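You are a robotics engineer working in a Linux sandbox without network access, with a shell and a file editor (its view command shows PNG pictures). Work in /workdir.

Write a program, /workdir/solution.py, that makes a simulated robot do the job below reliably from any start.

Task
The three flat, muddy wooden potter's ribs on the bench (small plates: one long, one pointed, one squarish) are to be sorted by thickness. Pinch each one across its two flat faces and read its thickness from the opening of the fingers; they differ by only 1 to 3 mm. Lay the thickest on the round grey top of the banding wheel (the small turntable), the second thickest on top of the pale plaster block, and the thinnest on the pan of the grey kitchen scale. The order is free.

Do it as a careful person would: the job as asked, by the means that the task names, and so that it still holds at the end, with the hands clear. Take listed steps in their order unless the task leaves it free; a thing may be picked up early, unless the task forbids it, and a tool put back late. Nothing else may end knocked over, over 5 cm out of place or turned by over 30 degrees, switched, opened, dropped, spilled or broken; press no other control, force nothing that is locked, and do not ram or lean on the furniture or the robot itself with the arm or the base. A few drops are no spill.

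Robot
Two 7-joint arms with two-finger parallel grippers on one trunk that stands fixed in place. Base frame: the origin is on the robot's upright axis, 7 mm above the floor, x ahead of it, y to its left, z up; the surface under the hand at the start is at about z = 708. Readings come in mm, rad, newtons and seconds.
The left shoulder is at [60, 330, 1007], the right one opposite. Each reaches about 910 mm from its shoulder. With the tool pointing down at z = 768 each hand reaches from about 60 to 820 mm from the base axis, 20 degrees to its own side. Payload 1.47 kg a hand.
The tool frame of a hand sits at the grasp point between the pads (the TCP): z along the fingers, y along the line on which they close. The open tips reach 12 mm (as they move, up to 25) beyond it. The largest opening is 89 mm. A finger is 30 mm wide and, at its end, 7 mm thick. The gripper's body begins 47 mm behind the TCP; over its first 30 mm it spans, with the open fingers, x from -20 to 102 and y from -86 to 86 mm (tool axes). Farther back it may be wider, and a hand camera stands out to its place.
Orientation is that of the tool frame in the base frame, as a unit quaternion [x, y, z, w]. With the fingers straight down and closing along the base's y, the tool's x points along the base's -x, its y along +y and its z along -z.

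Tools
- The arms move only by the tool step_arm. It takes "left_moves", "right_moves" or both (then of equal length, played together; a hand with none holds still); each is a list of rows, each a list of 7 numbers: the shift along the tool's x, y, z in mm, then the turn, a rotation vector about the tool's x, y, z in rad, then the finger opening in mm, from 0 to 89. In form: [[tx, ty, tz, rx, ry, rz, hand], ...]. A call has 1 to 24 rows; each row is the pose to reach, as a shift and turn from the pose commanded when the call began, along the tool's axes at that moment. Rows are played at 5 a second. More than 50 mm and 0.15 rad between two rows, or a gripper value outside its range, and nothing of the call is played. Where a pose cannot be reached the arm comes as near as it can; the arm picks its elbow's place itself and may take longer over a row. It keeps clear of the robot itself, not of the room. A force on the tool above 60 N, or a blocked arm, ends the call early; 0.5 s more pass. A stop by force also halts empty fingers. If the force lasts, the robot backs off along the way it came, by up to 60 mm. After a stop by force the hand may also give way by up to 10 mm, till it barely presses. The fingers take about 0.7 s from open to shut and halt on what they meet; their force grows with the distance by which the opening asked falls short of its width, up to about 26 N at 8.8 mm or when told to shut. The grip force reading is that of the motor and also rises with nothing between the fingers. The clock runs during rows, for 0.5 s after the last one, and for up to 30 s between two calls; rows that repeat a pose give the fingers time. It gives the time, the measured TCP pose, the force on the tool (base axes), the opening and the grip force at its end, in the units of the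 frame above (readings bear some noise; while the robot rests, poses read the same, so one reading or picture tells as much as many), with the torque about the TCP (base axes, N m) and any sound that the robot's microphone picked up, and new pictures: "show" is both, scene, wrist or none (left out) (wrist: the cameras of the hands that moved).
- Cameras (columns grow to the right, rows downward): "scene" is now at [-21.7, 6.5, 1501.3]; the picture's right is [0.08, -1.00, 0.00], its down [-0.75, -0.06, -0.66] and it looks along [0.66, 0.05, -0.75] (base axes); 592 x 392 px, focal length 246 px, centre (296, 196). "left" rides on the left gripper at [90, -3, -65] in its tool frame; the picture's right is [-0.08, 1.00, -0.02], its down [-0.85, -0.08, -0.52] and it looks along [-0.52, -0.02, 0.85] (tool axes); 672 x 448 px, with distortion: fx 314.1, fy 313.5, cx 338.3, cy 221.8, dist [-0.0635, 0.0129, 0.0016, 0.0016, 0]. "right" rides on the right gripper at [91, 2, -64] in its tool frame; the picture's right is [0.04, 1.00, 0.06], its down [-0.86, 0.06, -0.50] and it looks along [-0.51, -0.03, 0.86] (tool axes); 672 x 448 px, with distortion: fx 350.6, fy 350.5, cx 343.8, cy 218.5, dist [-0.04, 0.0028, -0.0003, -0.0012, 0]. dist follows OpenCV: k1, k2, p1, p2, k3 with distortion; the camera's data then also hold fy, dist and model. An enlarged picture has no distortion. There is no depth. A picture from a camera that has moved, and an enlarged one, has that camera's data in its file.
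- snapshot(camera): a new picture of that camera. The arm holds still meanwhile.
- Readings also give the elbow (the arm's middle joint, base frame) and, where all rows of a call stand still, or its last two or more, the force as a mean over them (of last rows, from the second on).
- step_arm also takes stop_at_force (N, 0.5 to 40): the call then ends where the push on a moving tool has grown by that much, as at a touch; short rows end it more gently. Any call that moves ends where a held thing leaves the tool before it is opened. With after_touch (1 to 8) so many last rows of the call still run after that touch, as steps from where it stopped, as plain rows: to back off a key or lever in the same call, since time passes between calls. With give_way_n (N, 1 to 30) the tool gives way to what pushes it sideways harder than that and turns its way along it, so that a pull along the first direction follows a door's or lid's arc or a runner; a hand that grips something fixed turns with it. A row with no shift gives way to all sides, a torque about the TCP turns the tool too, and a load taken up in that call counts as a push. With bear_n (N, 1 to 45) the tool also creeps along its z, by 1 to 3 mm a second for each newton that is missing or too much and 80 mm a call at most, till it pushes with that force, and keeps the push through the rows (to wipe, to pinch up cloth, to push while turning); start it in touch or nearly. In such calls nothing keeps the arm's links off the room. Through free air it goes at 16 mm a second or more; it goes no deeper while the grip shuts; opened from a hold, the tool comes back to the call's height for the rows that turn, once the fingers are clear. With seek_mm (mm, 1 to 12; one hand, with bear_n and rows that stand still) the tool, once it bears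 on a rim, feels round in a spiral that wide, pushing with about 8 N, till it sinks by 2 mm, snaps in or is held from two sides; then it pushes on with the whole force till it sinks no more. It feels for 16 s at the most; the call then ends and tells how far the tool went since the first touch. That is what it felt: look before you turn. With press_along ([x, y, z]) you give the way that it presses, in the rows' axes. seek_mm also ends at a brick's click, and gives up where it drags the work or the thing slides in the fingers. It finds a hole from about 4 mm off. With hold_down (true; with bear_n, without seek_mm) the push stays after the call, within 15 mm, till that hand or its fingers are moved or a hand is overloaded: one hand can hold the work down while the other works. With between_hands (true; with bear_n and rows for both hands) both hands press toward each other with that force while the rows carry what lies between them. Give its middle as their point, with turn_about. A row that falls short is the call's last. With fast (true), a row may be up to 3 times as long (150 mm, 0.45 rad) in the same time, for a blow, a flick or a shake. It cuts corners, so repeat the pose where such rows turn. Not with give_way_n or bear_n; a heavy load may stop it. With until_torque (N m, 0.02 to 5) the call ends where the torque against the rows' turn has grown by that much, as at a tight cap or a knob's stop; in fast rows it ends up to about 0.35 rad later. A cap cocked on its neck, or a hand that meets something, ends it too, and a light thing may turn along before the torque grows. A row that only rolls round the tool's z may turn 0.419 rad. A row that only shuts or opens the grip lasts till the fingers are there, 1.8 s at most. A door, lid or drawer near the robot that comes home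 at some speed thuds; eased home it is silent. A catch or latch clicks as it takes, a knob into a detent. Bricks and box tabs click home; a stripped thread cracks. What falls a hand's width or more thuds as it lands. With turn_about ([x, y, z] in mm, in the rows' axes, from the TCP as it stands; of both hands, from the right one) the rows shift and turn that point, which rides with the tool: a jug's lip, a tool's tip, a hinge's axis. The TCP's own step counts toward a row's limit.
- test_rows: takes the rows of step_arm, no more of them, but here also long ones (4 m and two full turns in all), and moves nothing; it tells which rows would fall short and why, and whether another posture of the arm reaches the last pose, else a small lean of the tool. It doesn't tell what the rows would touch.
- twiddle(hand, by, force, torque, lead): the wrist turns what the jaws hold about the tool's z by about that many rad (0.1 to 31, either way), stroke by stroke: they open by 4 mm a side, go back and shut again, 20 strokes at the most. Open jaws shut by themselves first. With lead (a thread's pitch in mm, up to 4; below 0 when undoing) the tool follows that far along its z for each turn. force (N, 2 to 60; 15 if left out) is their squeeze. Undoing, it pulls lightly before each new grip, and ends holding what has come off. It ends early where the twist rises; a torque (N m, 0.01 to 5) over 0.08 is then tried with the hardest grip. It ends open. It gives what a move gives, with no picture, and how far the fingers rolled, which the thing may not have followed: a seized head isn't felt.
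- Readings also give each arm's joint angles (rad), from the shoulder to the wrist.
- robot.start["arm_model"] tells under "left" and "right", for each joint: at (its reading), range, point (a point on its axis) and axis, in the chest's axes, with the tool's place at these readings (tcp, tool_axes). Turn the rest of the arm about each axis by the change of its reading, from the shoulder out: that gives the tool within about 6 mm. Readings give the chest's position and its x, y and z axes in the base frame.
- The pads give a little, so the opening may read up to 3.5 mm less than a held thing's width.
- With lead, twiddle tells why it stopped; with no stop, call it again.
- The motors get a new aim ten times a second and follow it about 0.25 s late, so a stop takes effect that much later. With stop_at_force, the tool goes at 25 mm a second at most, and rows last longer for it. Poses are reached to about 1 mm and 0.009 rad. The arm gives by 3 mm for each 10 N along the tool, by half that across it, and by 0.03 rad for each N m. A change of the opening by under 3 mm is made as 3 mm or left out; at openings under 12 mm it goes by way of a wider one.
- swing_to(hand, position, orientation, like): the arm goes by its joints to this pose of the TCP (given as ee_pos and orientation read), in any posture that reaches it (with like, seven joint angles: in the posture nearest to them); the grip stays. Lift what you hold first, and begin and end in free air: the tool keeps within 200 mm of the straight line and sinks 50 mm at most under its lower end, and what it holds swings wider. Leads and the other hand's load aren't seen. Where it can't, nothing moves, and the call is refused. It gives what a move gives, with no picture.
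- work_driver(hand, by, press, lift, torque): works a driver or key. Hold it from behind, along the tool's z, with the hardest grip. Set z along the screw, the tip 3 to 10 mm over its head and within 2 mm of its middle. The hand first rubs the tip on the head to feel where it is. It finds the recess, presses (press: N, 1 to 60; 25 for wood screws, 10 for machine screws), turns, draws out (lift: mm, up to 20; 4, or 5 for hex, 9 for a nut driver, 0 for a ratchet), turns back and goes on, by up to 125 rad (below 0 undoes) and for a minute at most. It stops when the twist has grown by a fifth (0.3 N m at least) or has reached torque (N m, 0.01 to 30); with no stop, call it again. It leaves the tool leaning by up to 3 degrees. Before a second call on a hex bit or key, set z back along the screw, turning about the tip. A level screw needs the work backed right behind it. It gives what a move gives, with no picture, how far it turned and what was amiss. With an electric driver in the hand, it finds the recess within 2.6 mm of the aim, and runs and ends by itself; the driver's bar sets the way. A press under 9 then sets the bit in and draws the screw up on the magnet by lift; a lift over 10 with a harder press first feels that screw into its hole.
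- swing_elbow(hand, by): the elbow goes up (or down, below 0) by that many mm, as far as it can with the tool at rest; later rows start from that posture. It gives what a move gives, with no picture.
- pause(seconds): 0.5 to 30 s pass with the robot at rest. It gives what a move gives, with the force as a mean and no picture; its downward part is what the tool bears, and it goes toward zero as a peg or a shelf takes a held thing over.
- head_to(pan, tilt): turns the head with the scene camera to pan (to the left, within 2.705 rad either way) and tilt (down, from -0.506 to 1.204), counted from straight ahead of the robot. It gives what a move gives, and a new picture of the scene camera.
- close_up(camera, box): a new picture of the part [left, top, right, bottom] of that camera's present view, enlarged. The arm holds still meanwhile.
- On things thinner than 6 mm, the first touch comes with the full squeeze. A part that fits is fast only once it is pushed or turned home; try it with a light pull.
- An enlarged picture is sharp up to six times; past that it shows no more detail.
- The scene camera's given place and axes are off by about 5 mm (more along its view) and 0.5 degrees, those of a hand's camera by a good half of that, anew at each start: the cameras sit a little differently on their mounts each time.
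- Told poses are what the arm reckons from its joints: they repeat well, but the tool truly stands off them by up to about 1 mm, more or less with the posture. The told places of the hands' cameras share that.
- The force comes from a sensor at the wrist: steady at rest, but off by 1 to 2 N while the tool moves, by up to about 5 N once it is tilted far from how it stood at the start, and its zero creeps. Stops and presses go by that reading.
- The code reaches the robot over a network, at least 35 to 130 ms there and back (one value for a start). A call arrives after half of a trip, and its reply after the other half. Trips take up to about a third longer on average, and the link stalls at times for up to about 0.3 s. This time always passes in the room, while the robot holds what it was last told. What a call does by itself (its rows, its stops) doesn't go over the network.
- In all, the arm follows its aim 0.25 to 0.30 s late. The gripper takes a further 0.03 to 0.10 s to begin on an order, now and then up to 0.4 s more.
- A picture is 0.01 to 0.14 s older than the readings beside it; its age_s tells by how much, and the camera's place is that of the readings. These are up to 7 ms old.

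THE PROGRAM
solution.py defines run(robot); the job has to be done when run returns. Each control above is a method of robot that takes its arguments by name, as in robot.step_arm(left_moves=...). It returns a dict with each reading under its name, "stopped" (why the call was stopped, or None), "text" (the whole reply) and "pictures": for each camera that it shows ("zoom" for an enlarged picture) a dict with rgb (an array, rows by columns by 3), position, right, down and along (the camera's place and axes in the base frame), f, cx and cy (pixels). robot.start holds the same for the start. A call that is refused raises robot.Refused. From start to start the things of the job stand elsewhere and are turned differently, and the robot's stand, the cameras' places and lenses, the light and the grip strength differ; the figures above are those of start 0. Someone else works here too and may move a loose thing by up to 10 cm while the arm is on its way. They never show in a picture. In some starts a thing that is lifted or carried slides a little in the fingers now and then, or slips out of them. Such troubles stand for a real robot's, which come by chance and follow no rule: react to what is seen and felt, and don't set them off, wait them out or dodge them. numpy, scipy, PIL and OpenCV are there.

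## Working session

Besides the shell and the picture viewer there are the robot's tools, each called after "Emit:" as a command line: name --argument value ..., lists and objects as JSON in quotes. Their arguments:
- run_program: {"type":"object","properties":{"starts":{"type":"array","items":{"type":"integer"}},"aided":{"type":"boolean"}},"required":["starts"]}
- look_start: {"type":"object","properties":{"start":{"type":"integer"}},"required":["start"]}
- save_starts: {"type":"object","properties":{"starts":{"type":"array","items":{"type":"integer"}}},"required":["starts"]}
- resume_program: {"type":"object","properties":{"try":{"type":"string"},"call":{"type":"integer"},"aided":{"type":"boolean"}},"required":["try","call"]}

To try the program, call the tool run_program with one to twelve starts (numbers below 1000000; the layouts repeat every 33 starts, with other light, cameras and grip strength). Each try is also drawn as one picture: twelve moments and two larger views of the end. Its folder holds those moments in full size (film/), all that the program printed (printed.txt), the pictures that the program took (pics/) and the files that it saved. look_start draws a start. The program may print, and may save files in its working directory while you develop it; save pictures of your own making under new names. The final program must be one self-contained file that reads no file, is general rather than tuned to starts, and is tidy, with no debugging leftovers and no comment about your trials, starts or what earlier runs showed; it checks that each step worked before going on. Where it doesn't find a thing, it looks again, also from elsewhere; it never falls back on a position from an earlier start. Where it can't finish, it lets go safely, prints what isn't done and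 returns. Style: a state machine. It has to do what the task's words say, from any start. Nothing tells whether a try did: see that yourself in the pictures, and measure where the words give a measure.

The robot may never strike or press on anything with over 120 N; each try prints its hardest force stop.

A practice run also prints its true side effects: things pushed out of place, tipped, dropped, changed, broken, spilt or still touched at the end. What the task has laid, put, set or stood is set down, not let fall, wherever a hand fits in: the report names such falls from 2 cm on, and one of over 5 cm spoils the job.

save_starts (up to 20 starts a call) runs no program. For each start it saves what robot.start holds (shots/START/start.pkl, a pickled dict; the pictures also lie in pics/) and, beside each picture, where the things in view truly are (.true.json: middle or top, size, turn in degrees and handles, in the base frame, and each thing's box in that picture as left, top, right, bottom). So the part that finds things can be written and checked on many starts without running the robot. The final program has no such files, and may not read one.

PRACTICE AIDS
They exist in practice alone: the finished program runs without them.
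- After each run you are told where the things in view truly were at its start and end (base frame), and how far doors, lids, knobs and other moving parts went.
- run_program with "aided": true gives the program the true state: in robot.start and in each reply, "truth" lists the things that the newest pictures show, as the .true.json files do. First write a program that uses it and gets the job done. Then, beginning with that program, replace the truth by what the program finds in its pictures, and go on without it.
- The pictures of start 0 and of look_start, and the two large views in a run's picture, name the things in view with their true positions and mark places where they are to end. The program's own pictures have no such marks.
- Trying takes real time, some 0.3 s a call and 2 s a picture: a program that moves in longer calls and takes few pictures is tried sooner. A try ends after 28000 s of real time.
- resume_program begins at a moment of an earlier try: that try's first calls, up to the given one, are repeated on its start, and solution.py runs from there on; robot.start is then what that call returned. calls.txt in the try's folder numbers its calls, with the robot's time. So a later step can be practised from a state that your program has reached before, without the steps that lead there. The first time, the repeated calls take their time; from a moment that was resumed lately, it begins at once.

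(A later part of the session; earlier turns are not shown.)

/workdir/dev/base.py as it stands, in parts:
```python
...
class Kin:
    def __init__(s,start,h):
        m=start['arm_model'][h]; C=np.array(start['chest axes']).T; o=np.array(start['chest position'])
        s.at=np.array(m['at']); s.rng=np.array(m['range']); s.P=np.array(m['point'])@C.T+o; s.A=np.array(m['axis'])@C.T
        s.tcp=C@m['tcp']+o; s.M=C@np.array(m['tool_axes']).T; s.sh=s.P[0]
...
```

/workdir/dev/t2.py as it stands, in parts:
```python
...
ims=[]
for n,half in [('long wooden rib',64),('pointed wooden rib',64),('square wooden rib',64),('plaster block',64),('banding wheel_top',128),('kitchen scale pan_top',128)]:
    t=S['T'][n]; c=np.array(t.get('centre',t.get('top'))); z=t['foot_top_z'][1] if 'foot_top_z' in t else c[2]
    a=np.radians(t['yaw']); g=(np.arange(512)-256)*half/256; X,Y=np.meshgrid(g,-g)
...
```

```bash
cd /workdir/dev; cat > vis.py <<'E'
from dataclasses import dataclass, replace

import cv2
import numpy as np
from scipy import ndimage, optimize
from scipy.spatial.transform import Rotation

# --------------------------------------------------------------------------- things
# Points of a plane are complex numbers x + iy in mm; a turn is a product with cis(angle).


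def cis(angle):
    return np.exp(1j * angle)


def flat(point):
    return complex(point[0], point[1])


def lifted(point, z):
    point = np.asarray(point)
    return np.stack([point.real, point.imag, np.full(point.shape, z, float)], -1)


def wrap(angle):
    return (angle + np.pi) % (2 * np.pi) - np.pi


def rounded_box(length, width, radius, middle=0):
    corners = [complex(a * (length / 2 - radius), b * (width / 2 - radius))
               for a, b in ((1, 1), (-1, 1), (-1, -1), (1, -1))]
    return np.concatenate([middle + corner + radius * cis((k + np.linspace(0, 1, 5)) * np.pi / 2)
                           for k, corner in enumerate(corners)])


def rim_samples(polygon, spacing):
    """Evenly spaced points on a counter-clockwise polygon, and its outward normals there."""
    sides = np.roll(polygon, -1) - polygon
    ends = np.cumsum(abs(sides))
    way = np.arange(spacing / 2, ends[-1], spacing)
    k = np.searchsorted(ends, way)
    along = sides[k] / abs(sides[k])
    return polygon[k] + sides[k] + (way - ends[k]) * along, -1j * along


class Shape:
    """A thing's top face. Its tint is +1 if it is more orange than the bench, -1 if greyer."""

    def __init__(self, name, outline, height, tint, marks=(), two_sided=False, round_=False):
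        self.name, self.height, self.tint = name, height, tint
        self.outline = np.array(outline, complex)
        self.radius = abs(self.outline).max()
        self.faces = (False, True) if two_sided else (False,)
        self.yaws = [0.0] if round_ else np.arange(0, 2 * np.pi, 6 / self.radius)
        samples = [rim_samples(line, 2.0) for line in (self.outline, *marks)]
        self.points, self.normals = (np.concatenate(part) for part in zip(*samples))


RIB_HEIGHT = 6.0  # rough, for seeing and gripping only
RIBS = (
    Shape("long rib", [-29.1 - 29.3j, 13.9 - 8.2j, 45.4 + 0.4j, 30.1 + 25.7j, -34.1 + 4.8j,
                       -39.6 - 3.5j], RIB_HEIGHT, 1, two_sided=True),
    Shape("pointed rib", [-24.3 + 11.5j, 4.1 - 42.9j, 33.1 - 16.3j, 5.1 + 24.4j, -31.2 + 43.1j],
          RIB_HEIGHT, 1, two_sided=True),
    Shape("squarish rib", [-32.1 - 16.9j, 5.6 - 35.3j, 44.1 - 1j, 39.3 + 14.8j, -6.1 + 27.2j,
                           -36.9 + 27.7j], RIB_HEIGHT, 1, two_sided=True),
)
WHEEL = Shape("banding wheel", 108 * cis(np.arange(90) * np.pi / 45), 81.0, -1, round_=True)
BLOCK = Shape("plaster block", [-7 - 58.9j, 43.5 - 33.2j, 21.4 + 51.1j, -28.5 + 42.4j,
                                -48.5 + 23.2j], 34.0, 0, two_sided=True)
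SCALE = Shape("kitchen scale", rounded_box(213, 165, 18, -18), 18.0, -1,
              marks=[rounded_box(24, 59, 1, -102)])
STANDS = (WHEEL, BLOCK, SCALE)  # for the ribs from thick to thin


@dataclass
class Fit:
    """Where a shape lies in a plane, and how well the picture bears that out (0 to 1)."""
    shape: Shape
    at: complex
    yaw: float
    flipped: bool = False
    size: float = 1.0
    level: float = 0.0  # height of what it lies on, over the plane
    score: float = 0.0

    def turned(self, vectors):
        return (np.conj(vectors) if self.flipped else vectors) * cis(self.yaw)

    def placed(self, points):
        return self.at + self.size * self.turned(points)

    def outline(self):
        return self.placed(self.shape.outline)[::-1 if self.flipped else 1]

    def depth_of(self, point):
        """How far inside the outline a point lies; below zero outside."""
        contour = lifted(self.outline(), 0)[:, :2].astype(np.float32)
        return cv2.pointPolygonTest(contour, (float(point.real), float(point.imag)), True)


# --------------------------------------------------------------------------- seeing


def project(picture, points):
    rays = points - np.asarray(picture["position"])
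    depth = np.maximum(rays @ picture["along"], 1.0)
    x, y = rays @ picture["right"] / depth, rays @ picture["down"] / depth
    if picture.get("dist") is not None:
        k1, k2, p1, p2, k3 = picture["dist"]
        r2 = np.minimum(x * x + y * y, 2.5)
        gain = 1 + r2 * (k1 + r2 * (k2 + r2 * k3))
        x, y = (x * gain + 2 * p1 * x * y + p2 * (r2 + 2 * x * x),
                y * gain + 2 * p2 * x * y + p1 * (r2 + 2 * y * y))
    return np.stack([picture["cx"] + picture["f"] * x,
                     picture["cy"] + picture.get("fy", picture["f"]) * y], -1)


class View:
    """Pictures from one camera place, laid out on a plane, with the direction of their edges."""

    def __init__(self, pictures, low, high, step, origin, axes=np.eye(3)):
        self.low, self.step = low, step
        eye = axes.T @ (np.asarray(pictures[0]["position"]) - origin)
        self.foot, self.eye_height = flat(eye), eye[2]
        self.grid = (np.arange(low.real, high.real, step)[None, :]
                     + 1j * np.arange(low.imag, high.imag, step)[:, None])
        points = origin + lifted(self.grid, 0) @ axes.T
        self.colour = np.zeros((*self.grid.shape, 3), np.float32)
        slopes = np.zeros((*self.grid.shape, 3), np.complex64)
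        best = np.full(self.grid.shape, 4.0)
        for picture in pictures:
            pixels = project(picture, points).astype(np.float32)
            margin = np.minimum(pixels, picture["rgb"].shape[1::-1] - pixels).min(-1)
            red, green, blue = cv2.split(np.log(picture["rgb"].astype(np.float32) + 15))
            colour = cv2.merge([(red + green + blue) / 3, 1.5 * (red - blue), 2 * (red - green)])
            colour = cv2.remap(colour, pixels - 0.5, None, cv2.INTER_LINEAR,
                               borderMode=cv2.BORDER_REPLICATE)
            colour = cv2.GaussianBlur(colour, (0, 0), 0.9)
            slope = cv2.Sobel(colour, -1, 1, 0) + 1j * cv2.Sobel(colour, -1, 0, 1)
            use = margin > best
            best[use], self.colour[use], slopes[use] = margin[use], colour[use], slope[use] / 8
        self.seen = best > 4
        self.energy = (abs(slopes) ** 2).sum(-1)
        orange = abs(slopes[..., 1]) ** 2
        grain, tint_grain = (np.median(e[self.seen]) + 1e-6 if self.seen.any() else 1.0
                             for e in (self.energy, orange))
        self.edges = (slopes ** 2).sum(-1) / (self.energy + K1 * grain)
        self.tints = slopes[..., 1] / np.sqrt(orange + K2 * tint_grain)

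    def spread(self, height):
        """How much larger a face at this height appears on the plane."""
        return self.eye_height / (self.eye_height - height)

    def score(self, fit):
        shape = fit.shape
        spread = self.spread(fit.level + shape.height)
        cells = (self.foot + (fit.placed(shape.points) - self.foot) * spread - self.low) / self.step
        edges, tints = (ndimage.map_coordinates(field, [cells.imag, cells.real], order=1)
                        for field in (self.edges, self.tints))
        return float(agreement(edges, tints, fit.turned(shape.normals), shape.tint).mean())

    def refine(self, fit):
        def varied(x):
            return replace(fit, at=fit.at + complex(x[0], x[1]),
                           yaw=fit.yaw + x[2] / fit.shape.radius,
                           size=fit.size + x[3] / fit.shape.radius)

        def cost(x):
            trial = varied(x)
            return 5 * max(0.0, abs(trial.size - 1) - 0.08) - self.score(trial)

        found = optimize.minimize(cost, np.zeros(4), method="Nelder-Mead", options=dict(
            initial_simplex=np.vstack([np.full(4, -0.5), 1.5 * np.eye(4)]), xatol=0.1, fatol=1e-3))
        return replace(varied(found.x), score=-found.fun)

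    def find(self, shape, level=0.0, within=None):
        """The likely places of a shape, best first; within is a (middle, radius) to keep to."""
        cell, bins = 2.0, 48
        skip = round(cell / self.step)
        spread = self.spread(level + shape.height)
        pad = int(shape.radius * spread / cell) + 2
        places = self.foot + (self.grid[::skip, ::skip] - self.foot) / spread
        edges, tints = (np.pad(ndimage.gaussian_filter(field, 1.5 / self.step)[::skip, ::skip], pad)
                        for field in (self.edges, self.tints))
        votes = [agreement(edges, tints, cis(2 * np.pi * k / bins), shape.tint).astype(np.float32)
                 for k in range(bins)]
        rows, columns = places.shape
        barred = 0 if within is None else 1e3 * (abs(places - within[0]) > within[1])
        few = slice(None, None, max(1, len(shape.points) // 50))
        trials = [Fit(shape, 0j, yaw, flipped, size, level) for flipped in shape.faces
                  for yaw in shape.yaws for size in SIZES(shape)]
        peaks = []
        for trial in trials:
            offsets = np.round(trial.placed(shape.points[few]) * spread / cell) + pad * (1 + 1j)
            turns = np.round(np.angle(trial.turned(shape.normals[few])) * bins / (2 * np.pi))
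            total = np.zeros(places.shape, np.float32)
            for x, y, k in zip(offsets.real.astype(int), offsets.imag.astype(int), turns.astype(int)):
                total += votes[k][y:y + rows, x:x + columns]
            top = np.argmax(total - barred)
            peaks.append(replace(trial, at=places.flat[top], score=total.flat[top]))
        chosen = []
        for peak in sorted(peaks, key=lambda fit: -fit.score):
            if len(chosen) < 9 and sum(abs(peak.at - fit.at) < 25 for fit in chosen) < 3:
                chosen.append(peak)
        return sorted(map(self.refine, chosen), key=lambda fit: -fit.score)


def agreement(edges, tints, normals, tint):
    """How well edges and changes of tint agree with an outline that has these normals."""
    back = np.conj(normals)
    return ((edges * back ** 2).real - tint * (tints * back).real) / (1 + abs(tint))

K1=4;K2=4
def SIZES(shape): return (1.0,) if shape.radius<55 else (0.96,1.0,1.04)
E
cat > t3.py <<'E'
from vis import *
import vis,glob,pickle,sys,time
N={'long rib':('long wooden rib',-2.9+1.8j,0),'pointed rib':('pointed wooden rib',-.9-.1j,0),'squarish rib':('square wooden rib',-3.6+3.8j,0),'plaster block':('plaster block',2.5+3.9j,0),'banding wheel':('banding wheel_top',0,0),'kitchen scale':('kitchen scale pan_top',0,90)}
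def tr(T,sh):
    n,o,dy=N[sh.name]; t=T[n]; a=np.radians(t['yaw']); return flat(t.get('centre',t.get('top')))+o*cis(a),a+np.radians(dy)
def rep(F,c,a):
    g=[f for f in F if abs(f.at-c)<25]; b=[f for f in F if abs(f.at-c)>=25]
    s='%.2f'%b[0].score if b else ' -  '
    if not g: return 'MISS            '+s
    f=g[0]; return '%.2f/%s %2.0f %4.0f %.2f%s'%(f.score,s,abs(f.at-c),0 if f.shape is WHEEL else np.degrees(wrap(f.yaw-a)),f.size,'F' if f.flipped else ' ')
def one(d):
    S=pickle.load(open(d,'rb')); T=S['T']; z=T['long wooden rib']['foot_top_z'][0]; t0=time.time()
    V=View(S['tiles'],200-600j,1100+620j,1.0,np.array([0,0,715.]))
    o=d[12:19]+' '+' | '.join(rep(V.find(sh),*tr(T,sh)) for sh in RIBS+STANDS)+' %.1f'%(time.time()-t0); t0=time.time(); L=[]
    for sh in RIBS+STANDS:
        c,a=tr(T,sh); h=(sh.radius+60)*(1+1j)
        V=View([S[N[sh.name][0]+'z']],c-h,c+h,0.5 if sh.radius<70 else 1.0,np.array([0,0,z])); L.append(rep(V.find(sh),c,a))
    return o+'\n        '+' | '.join(L)+' %.1f'%(time.time()-t0)
if __name__=='__main__':
    from multiprocessing import Pool
    for o in Pool(2).map(one,sorted(glob.glob('../runs/005*/probe.pkl'))): print(o)
E
OMP_NUM_THREADS=1 python3 t3.py
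```

```text
multiprocessing.pool.RemoteTraceback: 
"""
Traceback (most recent call last):
  File "/workdir/dev/t3.py", line 14, in one
    o=d[12:19]+' '+' | '.join(rep(V.find(sh),*tr(T,sh)) for sh in RIBS+STANDS)+' %.1f'%(time.time()-t0); t0=time.time(); L=[]
                   ~~~~~~~~~~^^^^^^^^^^^^^^^^^^^^^^^^^^^^^^^^^^^^^^^^^^^^^^^^^
  File "/workdir/dev/t3.py", line 14, in <genexpr>
    o=d[12:19]+' '+' | '.join(rep(V.find(sh),*tr(T,sh)) for sh in RIBS+STANDS)+' %.1f'%(time.time()-t0); t0=time.time(); L=[]
                                  ~~~~~~^^^^
  File "/workdir/dev/vis.py", line 199, in find
    total += votes[k][y:y + rows, x:x + columns]
ValueError: operands could not be broadcast together with shapes (610,450) (610,449) (610,450) 
"""

The above exception was the direct cause of the following exception:

Traceback (most recent call last):
  File "/workdir/dev/t3.py", line 21, in <module>
    for o in Pool(2).map(one,sorted(glob.glob('../runs/005*/probe.pkl'))): print(o)
             ~~~~~~~~~~~^^^^^^^^^^^^^^^^^^^^^^^^^^^^^^^^^^^^^^^^^^^^^^^^^
ValueError: operands could not be broadcast together with shapes (610,450) (610,449) (610,450) 
```

```bash
cd /workdir/dev; sed -i 's|pad = int(shape.radius \* spread / cell) + 2|pad = int(1.1 * shape.radius * spread / cell)|' vis.py; OMP_NUM_THREADS=1 python3 t3.py 2>&1 | tail -30
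```

```text
start34 0.87/0.59  5    0 1.08  | 0.73/0.69  6   -1 1.02  | 0.94/0.64  6   -0 1.05  | 0.69/ -    8    0 1.02  | 0.73/0.55  9   -1 1.04  | 0.75/0.65 11   -0 1.04  5.7
        0.96/0.34  2    0 1.04  | 0.97/0.28  2   -0 1.04  | 0.97/0.47  2   -1 1.00  | 0.67/ -    3    0 0.99  | 0.84/0.25  2   -1 1.01  | 0.76/0.64  2   -0 1.01  1.0
start36 MISS            0.91 | 0.93/0.74 23   -1 1.04  | 0.95/0.64 20    0 1.01  | MISS            0.74 | 0.77/0.55 25   -0 1.00  | 0.80/0.70 24    0 1.00  5.4
        0.95/0.31  2    0 1.04  | 0.96/0.36  3   -1 1.04  | 0.96/0.48  2   -0 0.99  | 0.43/ -    2    0 0.99  | 0.85/0.34  4    0 1.02  | 0.80/0.69  4    0 1.02  1.0
start39 0.78/0.61 15    1 1.08  | 0.90/0.68 14   -1 1.07  | 0.92/0.62 13    0 1.04  | 0.71/ -   19    0 0.99  | 0.74/0.65 12   -0 1.02  | 0.76/0.70 14    0 1.02  5.6
        0.95/0.47  4   -0 1.04  | 0.94/0.34  4   -1 1.05  | 0.96/0.19  5    0 1.01  | 0.68/ -    2    0 1.00  | 0.85/0.31  1   -1 1.04  | 0.86/0.75  2   -0 1.04  0.9
start40 0.84/0.65  9    0 1.08  | 0.92/0.68  9   -1 1.07  | 0.96/0.66  8   -1 1.04  | 0.83/ -   11    0 1.01  | 0.74/0.54 11   -0 1.04  | 0.84/0.74 12   -1 1.04  5.5
        0.95/0.36  3   -0 1.03  | 0.95/0.38  3   -1 1.04  | 0.97/ -    1   -1 0.99  | 0.81/ -    2    0 0.99  | 0.83/0.31  0   -0 1.03  | 0.86/0.74  0   -1 1.03  0.9
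start41 0.89/0.66  6   -1 1.08  | 0.84/0.65  5   -1 1.03  | 0.94/0.60  9   -0 1.03  | 0.80/ -   14    0 0.99  | 0.77/0.57 10   -0 1.02  | 0.79/0.70 10    0 1.02  5.4
        0.90/0.30  3   -1 1.07  | 0.95/0.40  3   -0 1.06  | 0.96/0.44  2   -0 1.02  | 0.79/ -    2    0 1.01  | 0.80/0.33  1    0 1.04  | 0.79/0.71  1    1 1.03  0.9
start43 0.89/0.58  6   -1 1.06  | 0.78/0.68  3   -1 1.04  | 0.94/0.63  5   -0 1.04  | 0.82/ -   11    0 0.99  | 0.79/0.58  5   -1 1.01  | 0.79/0.70  8   -0 1.02  5.5
        0.97/0.36  1   -1 1.05  | 0.95/0.48  1   -0 1.07  | 0.96/0.42  1    0 1.02  | 0.81/ -    1    0 1.01  | 0.79/0.34  4   -0 1.04  | 0.79/0.68  3   -0 1.04  0.9
start44 0.86/0.60 14   -0 1.08  | 0.85/0.66 14    0 1.08  | 0.94/0.64 17   -1 1.04  | 0.78/ -   16    0 1.00  | 0.76/0.56 16   -1 1.02  | 0.79/0.70 16   -0 1.02  5.5
        0.95/0.33  5    1 1.05  | 0.96/0.45  4   -0 1.06  | 0.97/0.42  4   -0 1.02  | 0.83/ -    5    0 1.00  | 0.81/0.35  3   -1 1.04  | 0.82/0.70  3    0 1.04  0.9
start45 0.83/0.66  6   -0 0.98  | 0.90/0.69 12   -0 1.08  | 0.94/0.58 11   -0 1.04  | 0.76/ -   14    0 0.99  | 0.80/0.59 11   -0 1.04  | 0.78/0.67 10    1 1.02  5.1
        0.93/0.48  2    0 1.04  | 0.94/0.41  2   -1 1.04  | 0.95/0.30  1   -0 1.00  | 0.69/ -    1    0 1.00  | 0.85/0.40  4   -1 1.02  | 0.77/0.64  5    0 1.02  0.9
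start53 0.61/0.55  5    0 1.08  | 0.74/0.62  3   -0 1.00  | 0.92/0.65  5   -1 1.05  | 0.71/ -    8    0 1.00  | 0.74/0.60  5   -0 1.02  | 0.83/0.72  4    0 1.02  5.1
        0.92/0.42  4    1 1.06  | 0.95/0.33  3   -0 1.06  | 0.97/0.40  4   -0 1.02  | 0.66/ -    3    0 1.00  | 0.83/0.44  3   -1 1.03  | 0.75/0.63  4    0 1.03  0.9
start62 0.65/0.60  8   -2 1.07  | 0.87/0.60  7   -0 1.08  | 0.94/0.65  5   -0 1.05  | 0.78/ -    8    0 1.00  | 0.72/0.51  1   -0 1.02  | 0.81/0.70  2    1 1.02  5.2
        0.93/0.48  3    0 1.04  | 0.95/0.36  3   -0 1.05  | 0.97/0.41  3   -0 1.00  | 0.66/ -    3    0 1.00  | 0.83/0.42  3   -0 1.04  | 0.83/0.72  3    0 1.03  0.9
start63 0.62/0.62  5 -134 1.07F | 0.78/0.59  5   -1 1.00  | 0.92/0.65 10   -0 1.05  | 0.67/ -    8    0 1.00  | 0.78/0.55 10   -0 1.03  | 0.76/0.67  8    0 1.03  5.4
        0.95/0.42  2    0 1.08  | 0.73/0.41  7   -0 1.04  | 0.96/0.32  3    0 1.03  | 0.53/ -    3    0 1.02  | 0.87/0.39  3   -0 1.01  | 0.76/0.66  3   -0 1.00  0.9
start64 0.92/0.70  5    0 1.08  | 0.91/0.70  6    0 1.08  | 0.94/0.65  4   -1 1.04  | 0.62/ -    8    0 1.00  | 0.74/0.56  4   -1 1.03  | 0.72/0.64  1    1 1.03  5.5
        0.96/0.33  1   -0 1.05  | 0.96/0.41  1   -1 1.06  | 0.96/0.40  1   -1 1.02  | 0.52/ -    0    0 1.01  | 0.89/0.32  6   -0 1.03  | 0.78/0.65  7    0 1.02  0.9
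```

```bash
cd /workdir/dev; cat > t4.py <<'E'
from t3 import *
def img(V,pics,origin,axes=np.eye(3)):
    out=np.zeros((*V.grid.shape,3),np.uint8); best=np.zeros(V.grid.shape)
    for p in pics:
        px=project(p,origin+lifted(V.grid,0)@axes.T).astype(np.float32); m=np.minimum(px,p['rgb'].shape[1::-1]-px).min(-1); u=m>best
        out[u]=cv2.remap(p['rgb'],px-.5,None,cv2.INTER_LINEAR)[u]; best[u]=m[u]
    return out
def draw(im,V,f,col=(255,0,0),k=1):
    p=(V.foot+(f.outline()-V.foot)*V.spread(f.level+f.shape.height)-V.low)/V.step
    cv2.polylines(im,[(np.c_[p.real+.5,p.imag+.5]*k*16-8).astype(np.int32)],True,col,1,cv2.LINE_AA,4)
if __name__=='__main__':
  rows=[]
  for s,i in [(63,0),(53,0),(34,1),(63,1)]:
    S=pickle.load(open(f'../runs/005_start{s}/probe.pkl','rb')); T=S['T']; sh=RIBS[i]; c,a=tr(T,sh); z=T['long wooden rib']['foot_top_z'][0]; o=np.array([0,0,z]); row=[]
    for pics,st in [(S['tiles'],1.),([S[N[sh.name][0]+'z']],.5)]:
        V=View(pics,c-62-62j,c+61.9+61.9j,st,o); f=V.find(sh)[0]; k=2*st
        up=lambda a:cv2.resize(a,(248,248),interpolation=cv2.INTER_CUBIC)
        im=up(img(V,pics,o)); row.append(im.copy()); draw(im,V,f,(0,0,255),k); row.append(im)
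        for ch in (1,2): row.append(cv2.cvtColor(up(cv2.normalize(V.colour[...,ch],None,0,255,cv2.NORM_MINMAX).astype(np.uint8)),cv2.COLOR_GRAY2RGB))
    rows.append(np.hstack(row))
  cv2.imwrite('a.png',np.vstack(rows)[...,::-1])
E
python3 t4.py
```

```text
(no output)
```

View /workdir/dev/a.png

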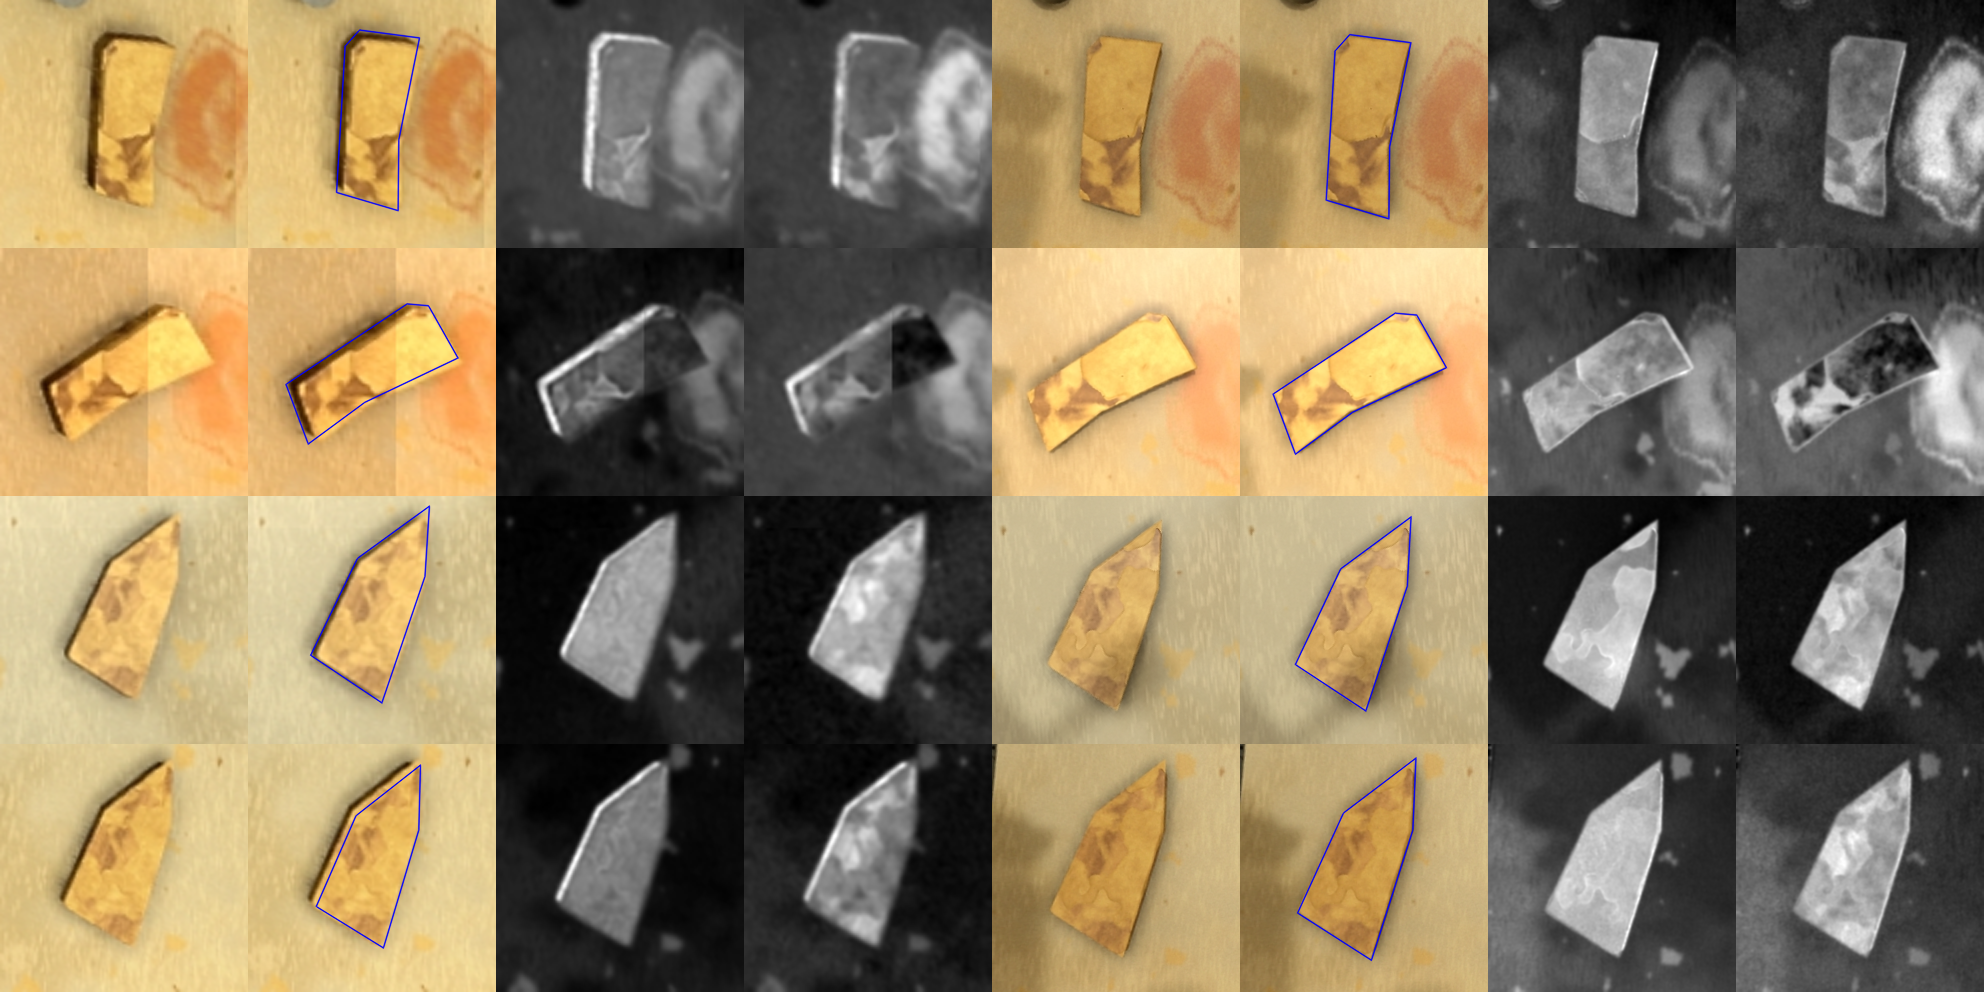

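```bash
cd /workdir/dev; python3 - <<'E'
s=open('vis.py').read()
s=s.replace('''    """A thing's top face. Its tint is +1 if it is more orange than the bench, -1 if greyer."""

    def __init__(self, name, outline, height, tint, marks=(), two_sided=False, round_=False):
        self.name, self.height, self.tint = name, height, tint
''','''    """A thing's top face, its height and the depth of the side wall under the face.

    Its tint is +1 if it is more orange than the bench, -1 if it is greyer.
    """

    def __init__(self, name, outline, height, tint, wall=None, marks=(), two_sided=False,
                 round_=False):
        self.name, self.height, self.tint, self.wall = name, height, tint, wall or height
''')
s=s.replace('''        self.points, self.normals = (np.concatenate(part) for part in zip(*samples))
''','''        self.points, self.normals = (np.concatenate(part) for part in zip(*samples))
        self.on_rim = np.arange(len(self.points)) < len(samples[0][0])
''')
s=s.replace("81.0, -1, round_=True)","81.0, -1, wall=WW,\n              round_=True)").replace("18.0, -1,\n","18.0, -1, wall=SW,\n").replace("RIB_HEIGHT = 6.0","import os;WW=float(os.environ.get('WW',14));SW=float(os.environ.get('SW',10));KM=float(os.environ.get('KM',.5))\nRIB_HEIGHT = 6.0")
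a=s.index("        self.energy = (abs"); b=s.index("def agreement")
s=s[:a]+'''        self.energy = (abs(slopes) ** 2).sum(-1)
        self.sharp = ((slopes ** 2).sum(-1) / self.yardstick(self.energy),
                      slopes[..., 1] / np.sqrt(self.yardstick(abs(slopes[..., 1]) ** 2)))
        self.soft = tuple(ndimage.gaussian_filter(field, 1.5 / step) for field in self.sharp)

    def yardstick(self, energy):
        """What an edge is weighed against: itself, the strongest one beside it, and the grain."""
        grain = np.median(energy[self.seen]) if self.seen.any() else 1.0
        strongest = ndimage.maximum_filter(energy, 5)
        return (1 - KM) * energy + KM * strongest + K1 * grain + 1e-6

    def spread(self, height):
        """How much larger a face at this height appears on the plane."""
        return self.eye_height / (self.eye_height - height)

    def silhouette(self, fit):
        """The cells on which a thing's silhouette falls, and its outward normals there."""
        shape = fit.shape
        rays, normals = fit.placed(shape.points) - self.foot, fit.turned(shape.normals)
        wall_shows = shape.on_rim & ((rays * np.conj(normals)).real < 0)
        heights = fit.level + shape.height - shape.wall * wall_shows
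        return (self.foot + rays * self.spread(heights) - self.low) / self.step, normals

    def refine(self, fit, fields):
        def varied(x):
            return replace(fit, at=fit.at + complex(x[0], x[1]),
                           yaw=fit.yaw + x[2] / fit.shape.radius,
                           size=fit.size + x[3] / fit.shape.radius)

        def cost(x):
            trial = varied(x)
            cells, normals = self.silhouette(trial)
            edges, tints = (ndimage.map_coordinates(field, [cells.imag, cells.real], order=1)
                            for field in fields)
            return (5 * max(0.0, abs(trial.size - 1) - 0.08)
                    - agreement(edges, tints, normals, fit.shape.tint).mean())

        found = optimize.minimize(cost, np.zeros(4), method="Nelder-Mead", options=dict(
            initial_simplex=np.vstack([np.zeros(4), 1.5 * np.eye(4)]), xatol=0.1, fatol=1e-3))
        return replace(varied(found.x), score=-float(found.fun))

    def find(self, shape, level=0.0, within=None):
        """The likely places of a shape, best first; within is a (middle, radius) to keep to."""
        cell, bins = 2.0, 48
        skip = round(cell / self.step)
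        spread = self.spread(level + shape.height)
        pad = int(1.1 * shape.radius * spread / cell)
        places = self.foot + (self.grid[::skip, ::skip] - self.foot) / spread
        edges, tints = (np.pad(field[::skip, ::skip], pad) for field in self.soft)
        votes = [agreement(edges, tints, cis(2 * np.pi * k / bins), shape.tint).astype(np.float32)
                 for k in range(bins)]
        votes = [cv2.dilate(vote, np.ones((DI, DI))) for vote in votes]
        rows, columns = places.shape
        barred = np.zeros(places.shape, np.float32)
        if within is not None:
            barred[abs(places - within[0]) > within[1]] = -1e3
        few = slice(None, None, max(1, len(shape.points) // 50))
        peaks = []
        for trial in (Fit(shape, 0j, yaw, flipped, size, level) for flipped in shape.faces
                      for yaw in shape.yaws for size in SIZES(shape)):
            offsets = np.round(trial.placed(shape.points[few]) * spread / cell) + pad * (1 + 1j)
            turns = np.round(np.angle(trial.turned(shape.normals[few])) * bins / (2 * np.pi))
            total = barred.copy()
            for x, y, k in np.array([offsets.real, offsets.imag, turns], int).T:
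                total += votes[k][y:y + rows, x:x + columns]
            for _ in range(3):
                y, x = np.unravel_index(np.argmax(total), total.shape)
                if total[y, x] > 0:
                    peaks.append(replace(trial, at=places[y, x], score=total[y, x]))
                total[max(0, y - 15):y + 15, max(0, x - 15):x + 15] = 0
        chosen = []
        for peak in sorted(peaks, key=lambda fit: -fit.score):
            near = [fit for fit in chosen if abs(peak.at - fit.at) < 25]
            if len(near) < 3 and not any(peak.flipped == fit.flipped
                                         and abs(wrap(peak.yaw - fit.yaw)) < 0.3 for fit in near):
                chosen.append(peak)
            if len(chosen) == 16:
                break
        fits = [self.refine(self.refine(fit, self.soft), self.sharp) for fit in chosen]
        return sorted(fits, key=lambda fit: -fit.score)


'''+s[b:]
s=s.replace("K1=4;K2=4","K1=float(os.environ.get('K1',3));DI=int(os.environ.get('DI',1))")
open('vis.py','w').write(s)
t=open('t3.py').read()
t=t.replace("g=[f for f in F if abs(f.at-c)<25]; b=[f for f in F if abs(f.at-c)>=25]","ok=lambda f:abs(f.at-c)<33 and (f.shape is WHEEL or (abs(wrap(f.yaw-a))<.2 and not f.flipped)); g=[f for f in F if ok(f)]; b=[f for f in F if not ok(f)]")
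t=t.replace("return '%.2f/%s %2.0f %4.0f %.2f%s'%(f.score,s,abs(f.at-c),0 if f.shape is WHEEL else np.degrees(wrap(f.yaw-a)),f.size,'F' if f.flipped else ' ')","return '%.2f/%s %2.0f %.2f'%(f.score,s,abs(f.at-c),f.size)").replace("'MISS            '+s","'0.00/'+s+' 99 1.00'").replace("' -  '","'0.00'")
t=t.replace("for o in Pool(2).map(one,sorted(glob.glob('../runs/005*/probe.pkl'))): print(o)","""import re
    O=Pool(2).map(one,sorted(glob.glob('../runs/005*/probe.pkl')))
    A=np.array([re.findall(r'(\\S+)/(\\S+) +(\\d+) (\\S+)',o.split(' ',1)[1]) for o in O],float)
    if len(sys.argv)>1: print('\\n'.join(O))
    np.set_printoptions(precision=2,linewidth=200,suppress=True)
    print('min',A[...,0].min(0)); print('fal',A[...,1].max(0)); print('mar',(A[...,0]-A[...,1]).min(0)); print('err',A[...,2].max(0)); print('siz',A[...,3].mean(0))""")
open('t3.py','w').write(t)
E
export OMP_NUM_THREADS=1; for e in "KM=0" "KM=0.3" "KM=0.6" "KM=0.3 DI=3" "KM=0.3 K1=8" "KM=0.3 SW=2 WW=8"; do echo $e; env $e python3 t3.py 2>&1 | tail -5; done
```

```text
KM=0
min [0.68 0.82 0.94 0.4  0.69 0.74 0.92 0.95 0.95 0.45 0.8  0.76]
fal [0.83 0.79 0.72 0.38 0.68 0.75 0.73 0.64 0.64 0.27 0.76 0.75]
mar [0.05 0.1  0.24 0.14 0.06 0.07 0.23 0.31 0.31 0.28 0.1  0.08]
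err [25. 22. 19. 32. 24. 24.  5.  4.  5.  5.  6.  7.]
siz [1.04 1.04 1.01 0.98 1.03 1.01 1.04 1.05 1.01 0.99 1.03 1.02]
KM=0.3
min [0.   0.82 0.81 0.34 0.6  0.65 0.8  0.89 0.9  0.4  0.64 0.7 ]
fal [0.64 0.62 0.6  0.29 0.58 0.7  0.58 0.53 0.57 0.23 0.65 0.7 ]
mar [-0.5   0.25  0.27  0.12  0.07  0.02  0.28  0.39  0.35  0.25  0.07  0.07]
err [99. 22. 19. 32. 24. 24.  5.  4.  4.  5.  6.  7.]
siz [1.03 1.05 1.01 0.98 1.03 1.01 1.04 1.05 1.01 0.99 1.03 1.02]
KM=0.6
min [0.   0.77 0.74 0.3  0.54 0.59 0.73 0.84 0.85 0.37 0.64 0.66]
fal [0.57 0.57 0.57 0.26 0.54 0.67 0.54 0.51 0.55 0.21 0.59 0.67]
mar [-0.49  0.26  0.25  0.1   0.06  0.02  0.25  0.37  0.33  0.23  0.1   0.07]
err [99. 22. 19. 32. 24. 24.  5.  4.  4.  5.  6.  7.]
siz [1.03 1.05 1.01 0.98 1.03 1.01 1.04 1.05 1.01 1.   1.03 1.02]
KM=0.3 DI=3
min [0.58 0.82 0.81 0.34 0.6  0.65 0.8  0.89 0.9  0.4  0.64 0.7 ]
fal [0.67 0.62 0.6  0.29 0.58 0.7  0.58 0.51 0.57 0.23 0.65 0.7 ]
mar [0.08 0.25 0.27 0.12 0.07 0.02 0.28 0.41 0.35 0.25 0.07 0.07]
err [25. 22. 19. 30. 24. 24.  5.  4.  4.  5.  6.  7.]
siz [1.04 1.05 1.01 0.99 1.03 1.01 1.04 1.05 1.01 1.   1.03 1.02]
KM=0.3 K1=8
min [0.57 0.8  0.79 0.29 0.53 0.6  0.79 0.88 0.89 0.32 0.67 0.67]
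fal [0.63 0.61 0.59 0.28 0.52 0.68 0.57 0.52 0.55 0.19 0.6  0.68]
mar [0.09 0.25 0.27 0.08 0.05 0.01 0.28 0.39 0.35 0.21 0.12 0.06]
err [25. 22. 19. 32. 24. 24.  5.  4.  4.  5.  6.  7.]
siz [1.04 1.05 1.01 0.99 1.03 1.01 1.04 1.05 1.01 1.   1.03 1.02]
KM=0.3 SW=2 WW=8
min [0.   0.82 0.81 0.   0.6  0.68 0.8  0.89 0.9  0.4  0.64 0.7 ]
fal [0.64 0.62 0.6  0.41 0.58 0.68 0.58 0.53 0.57 0.23 0.65 0.7 ]
mar [-0.5   0.25  0.27 -0.41  0.07  0.04  0.28  0.39  0.35  0.25  0.07  0.07]
err [99. 22. 19. 99. 24. 25.  5.  4.  4.  5.  6.  7.]
siz [1.03 1.05 1.01 1.   1.03 1.02 1.04 1.05 1.01 0.99 1.03 1.02]
```

```bash
cd /workdir/dev; export OMP_NUM_THREADS=1 KM=0.3 DI=3 SW=4; python3 t3.py v 2>&1 | grep start | cut -c1-125; cat > t5.py <<'E'
from t4 import *
def one(s):
    S=pickle.load(open(f'../runs/005_start{s}/probe.pkl','rb')); o=np.array([0,0,715.])
    V=View(S['tiles'],200-600j,1100+620j,1.0,o); im=img(V,S['tiles'],o)
    for sh in RIBS+STANDS:
        F=V.find(sh); draw(im,V,F[0],(0,0,255)); G=[f for f in F if abs(f.at-F[0].at)>30]
        if G: draw(im,V,G[0],(255,0,0))
    return cv2.resize(np.ascontiguousarray(im.transpose(1,0,2)[::-1,::-1]),None,fx=.8,fy=.8,interpolation=cv2.INTER_AREA)
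I=[one(s) for s in sys.argv[1:]]
cv2.imwrite('a.png',np.vstack([np.hstack(I[:2]),np.hstack(I[2:])])[...,::-1])
E
python3 t5.py 36 53 39 64
```

```text
start34 0.87/0.66  6 1.05 | 0.88/0.59  7 1.06 | 0.91/0.59  6 1.02 | 0.42/0.25  6 0.99 | 0.60/0.47 10 1.03 | 0.70/0.63 12 1.04
start36 0.86/0.64 25 1.01 | 0.87/0.59 22 1.03 | 0.90/0.53 19 0.99 | 0.41/0.24 30 0.97 | 0.64/0.52 24 0.99 | 0.76/0.67 25 1.00
start39 0.81/0.62 12 1.05 | 0.82/0.56 11 1.05 | 0.81/0.54 12 1.00 | 0.45/0.23 16 0.99 | 0.63/0.41 11 1.02 | 0.72/0.67 15 1.02
start40 0.87/0.65  9 1.04 | 0.89/0.58  9 1.04 | 0.90/0.60  9 1.01 | 0.62/0.29 12 1.01 | 0.65/0.58 12 1.02 | 0.77/0.68 12 1.03
start41 0.81/0.60  5 1.03 | 0.85/0.55  6 1.05 | 0.88/0.50  8 1.00 | 0.58/0.20 10 1.00 | 0.61/0.53 11 1.03 | 0.72/0.66 11 1.02
start43 0.86/0.64  4 1.03 | 0.84/0.57  4 1.05 | 0.87/0.50  5 1.01 | 0.55/0.23  8 0.99 | 0.67/0.53  6 1.03 | 0.74/0.67  8 1.02
start44 0.84/0.62 12 1.05 | 0.84/0.59 13 1.06 | 0.87/0.52 15 1.01 | 0.50/0.25 14 0.99 | 0.64/0.56 16 1.02 | 0.72/0.66 16 1.02
start45 0.85/0.64  8 1.03 | 0.83/0.58 11 1.07 | 0.88/0.55 11 1.01 | 0.49/0.27 12 0.97 | 0.68/0.55 11 1.07 | 0.71/0.63 10 1.02
start53 0.59/0.50  2 1.04 | 0.86/0.55  4 1.04 | 0.87/0.53  4 1.01 | 0.45/0.22  6 0.98 | 0.61/0.50  6 1.06 | 0.75/0.68  4 1.02
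start62 0.58/0.50  5 1.05 | 0.87/0.58  4 1.03 | 0.85/0.47  3 1.00 | 0.54/0.23  7 0.99 | 0.64/0.46  0 1.00 | 0.74/0.64  2 1.02
start63 0.78/0.59  5 1.03 | 0.88/0.57  7 1.03 | 0.83/0.54  8 1.01 | 0.42/0.25  6 0.98 | 0.66/0.51 10 1.03 | 0.70/0.64  8 1.03
start64 0.86/0.67  3 1.03 | 0.89/0.62  5 1.05 | 0.90/0.57  5 1.01 | 0.34/0.22  6 0.98 | 0.70/0.52  4 1.02 | 0.69/0.62  1 1.02
```

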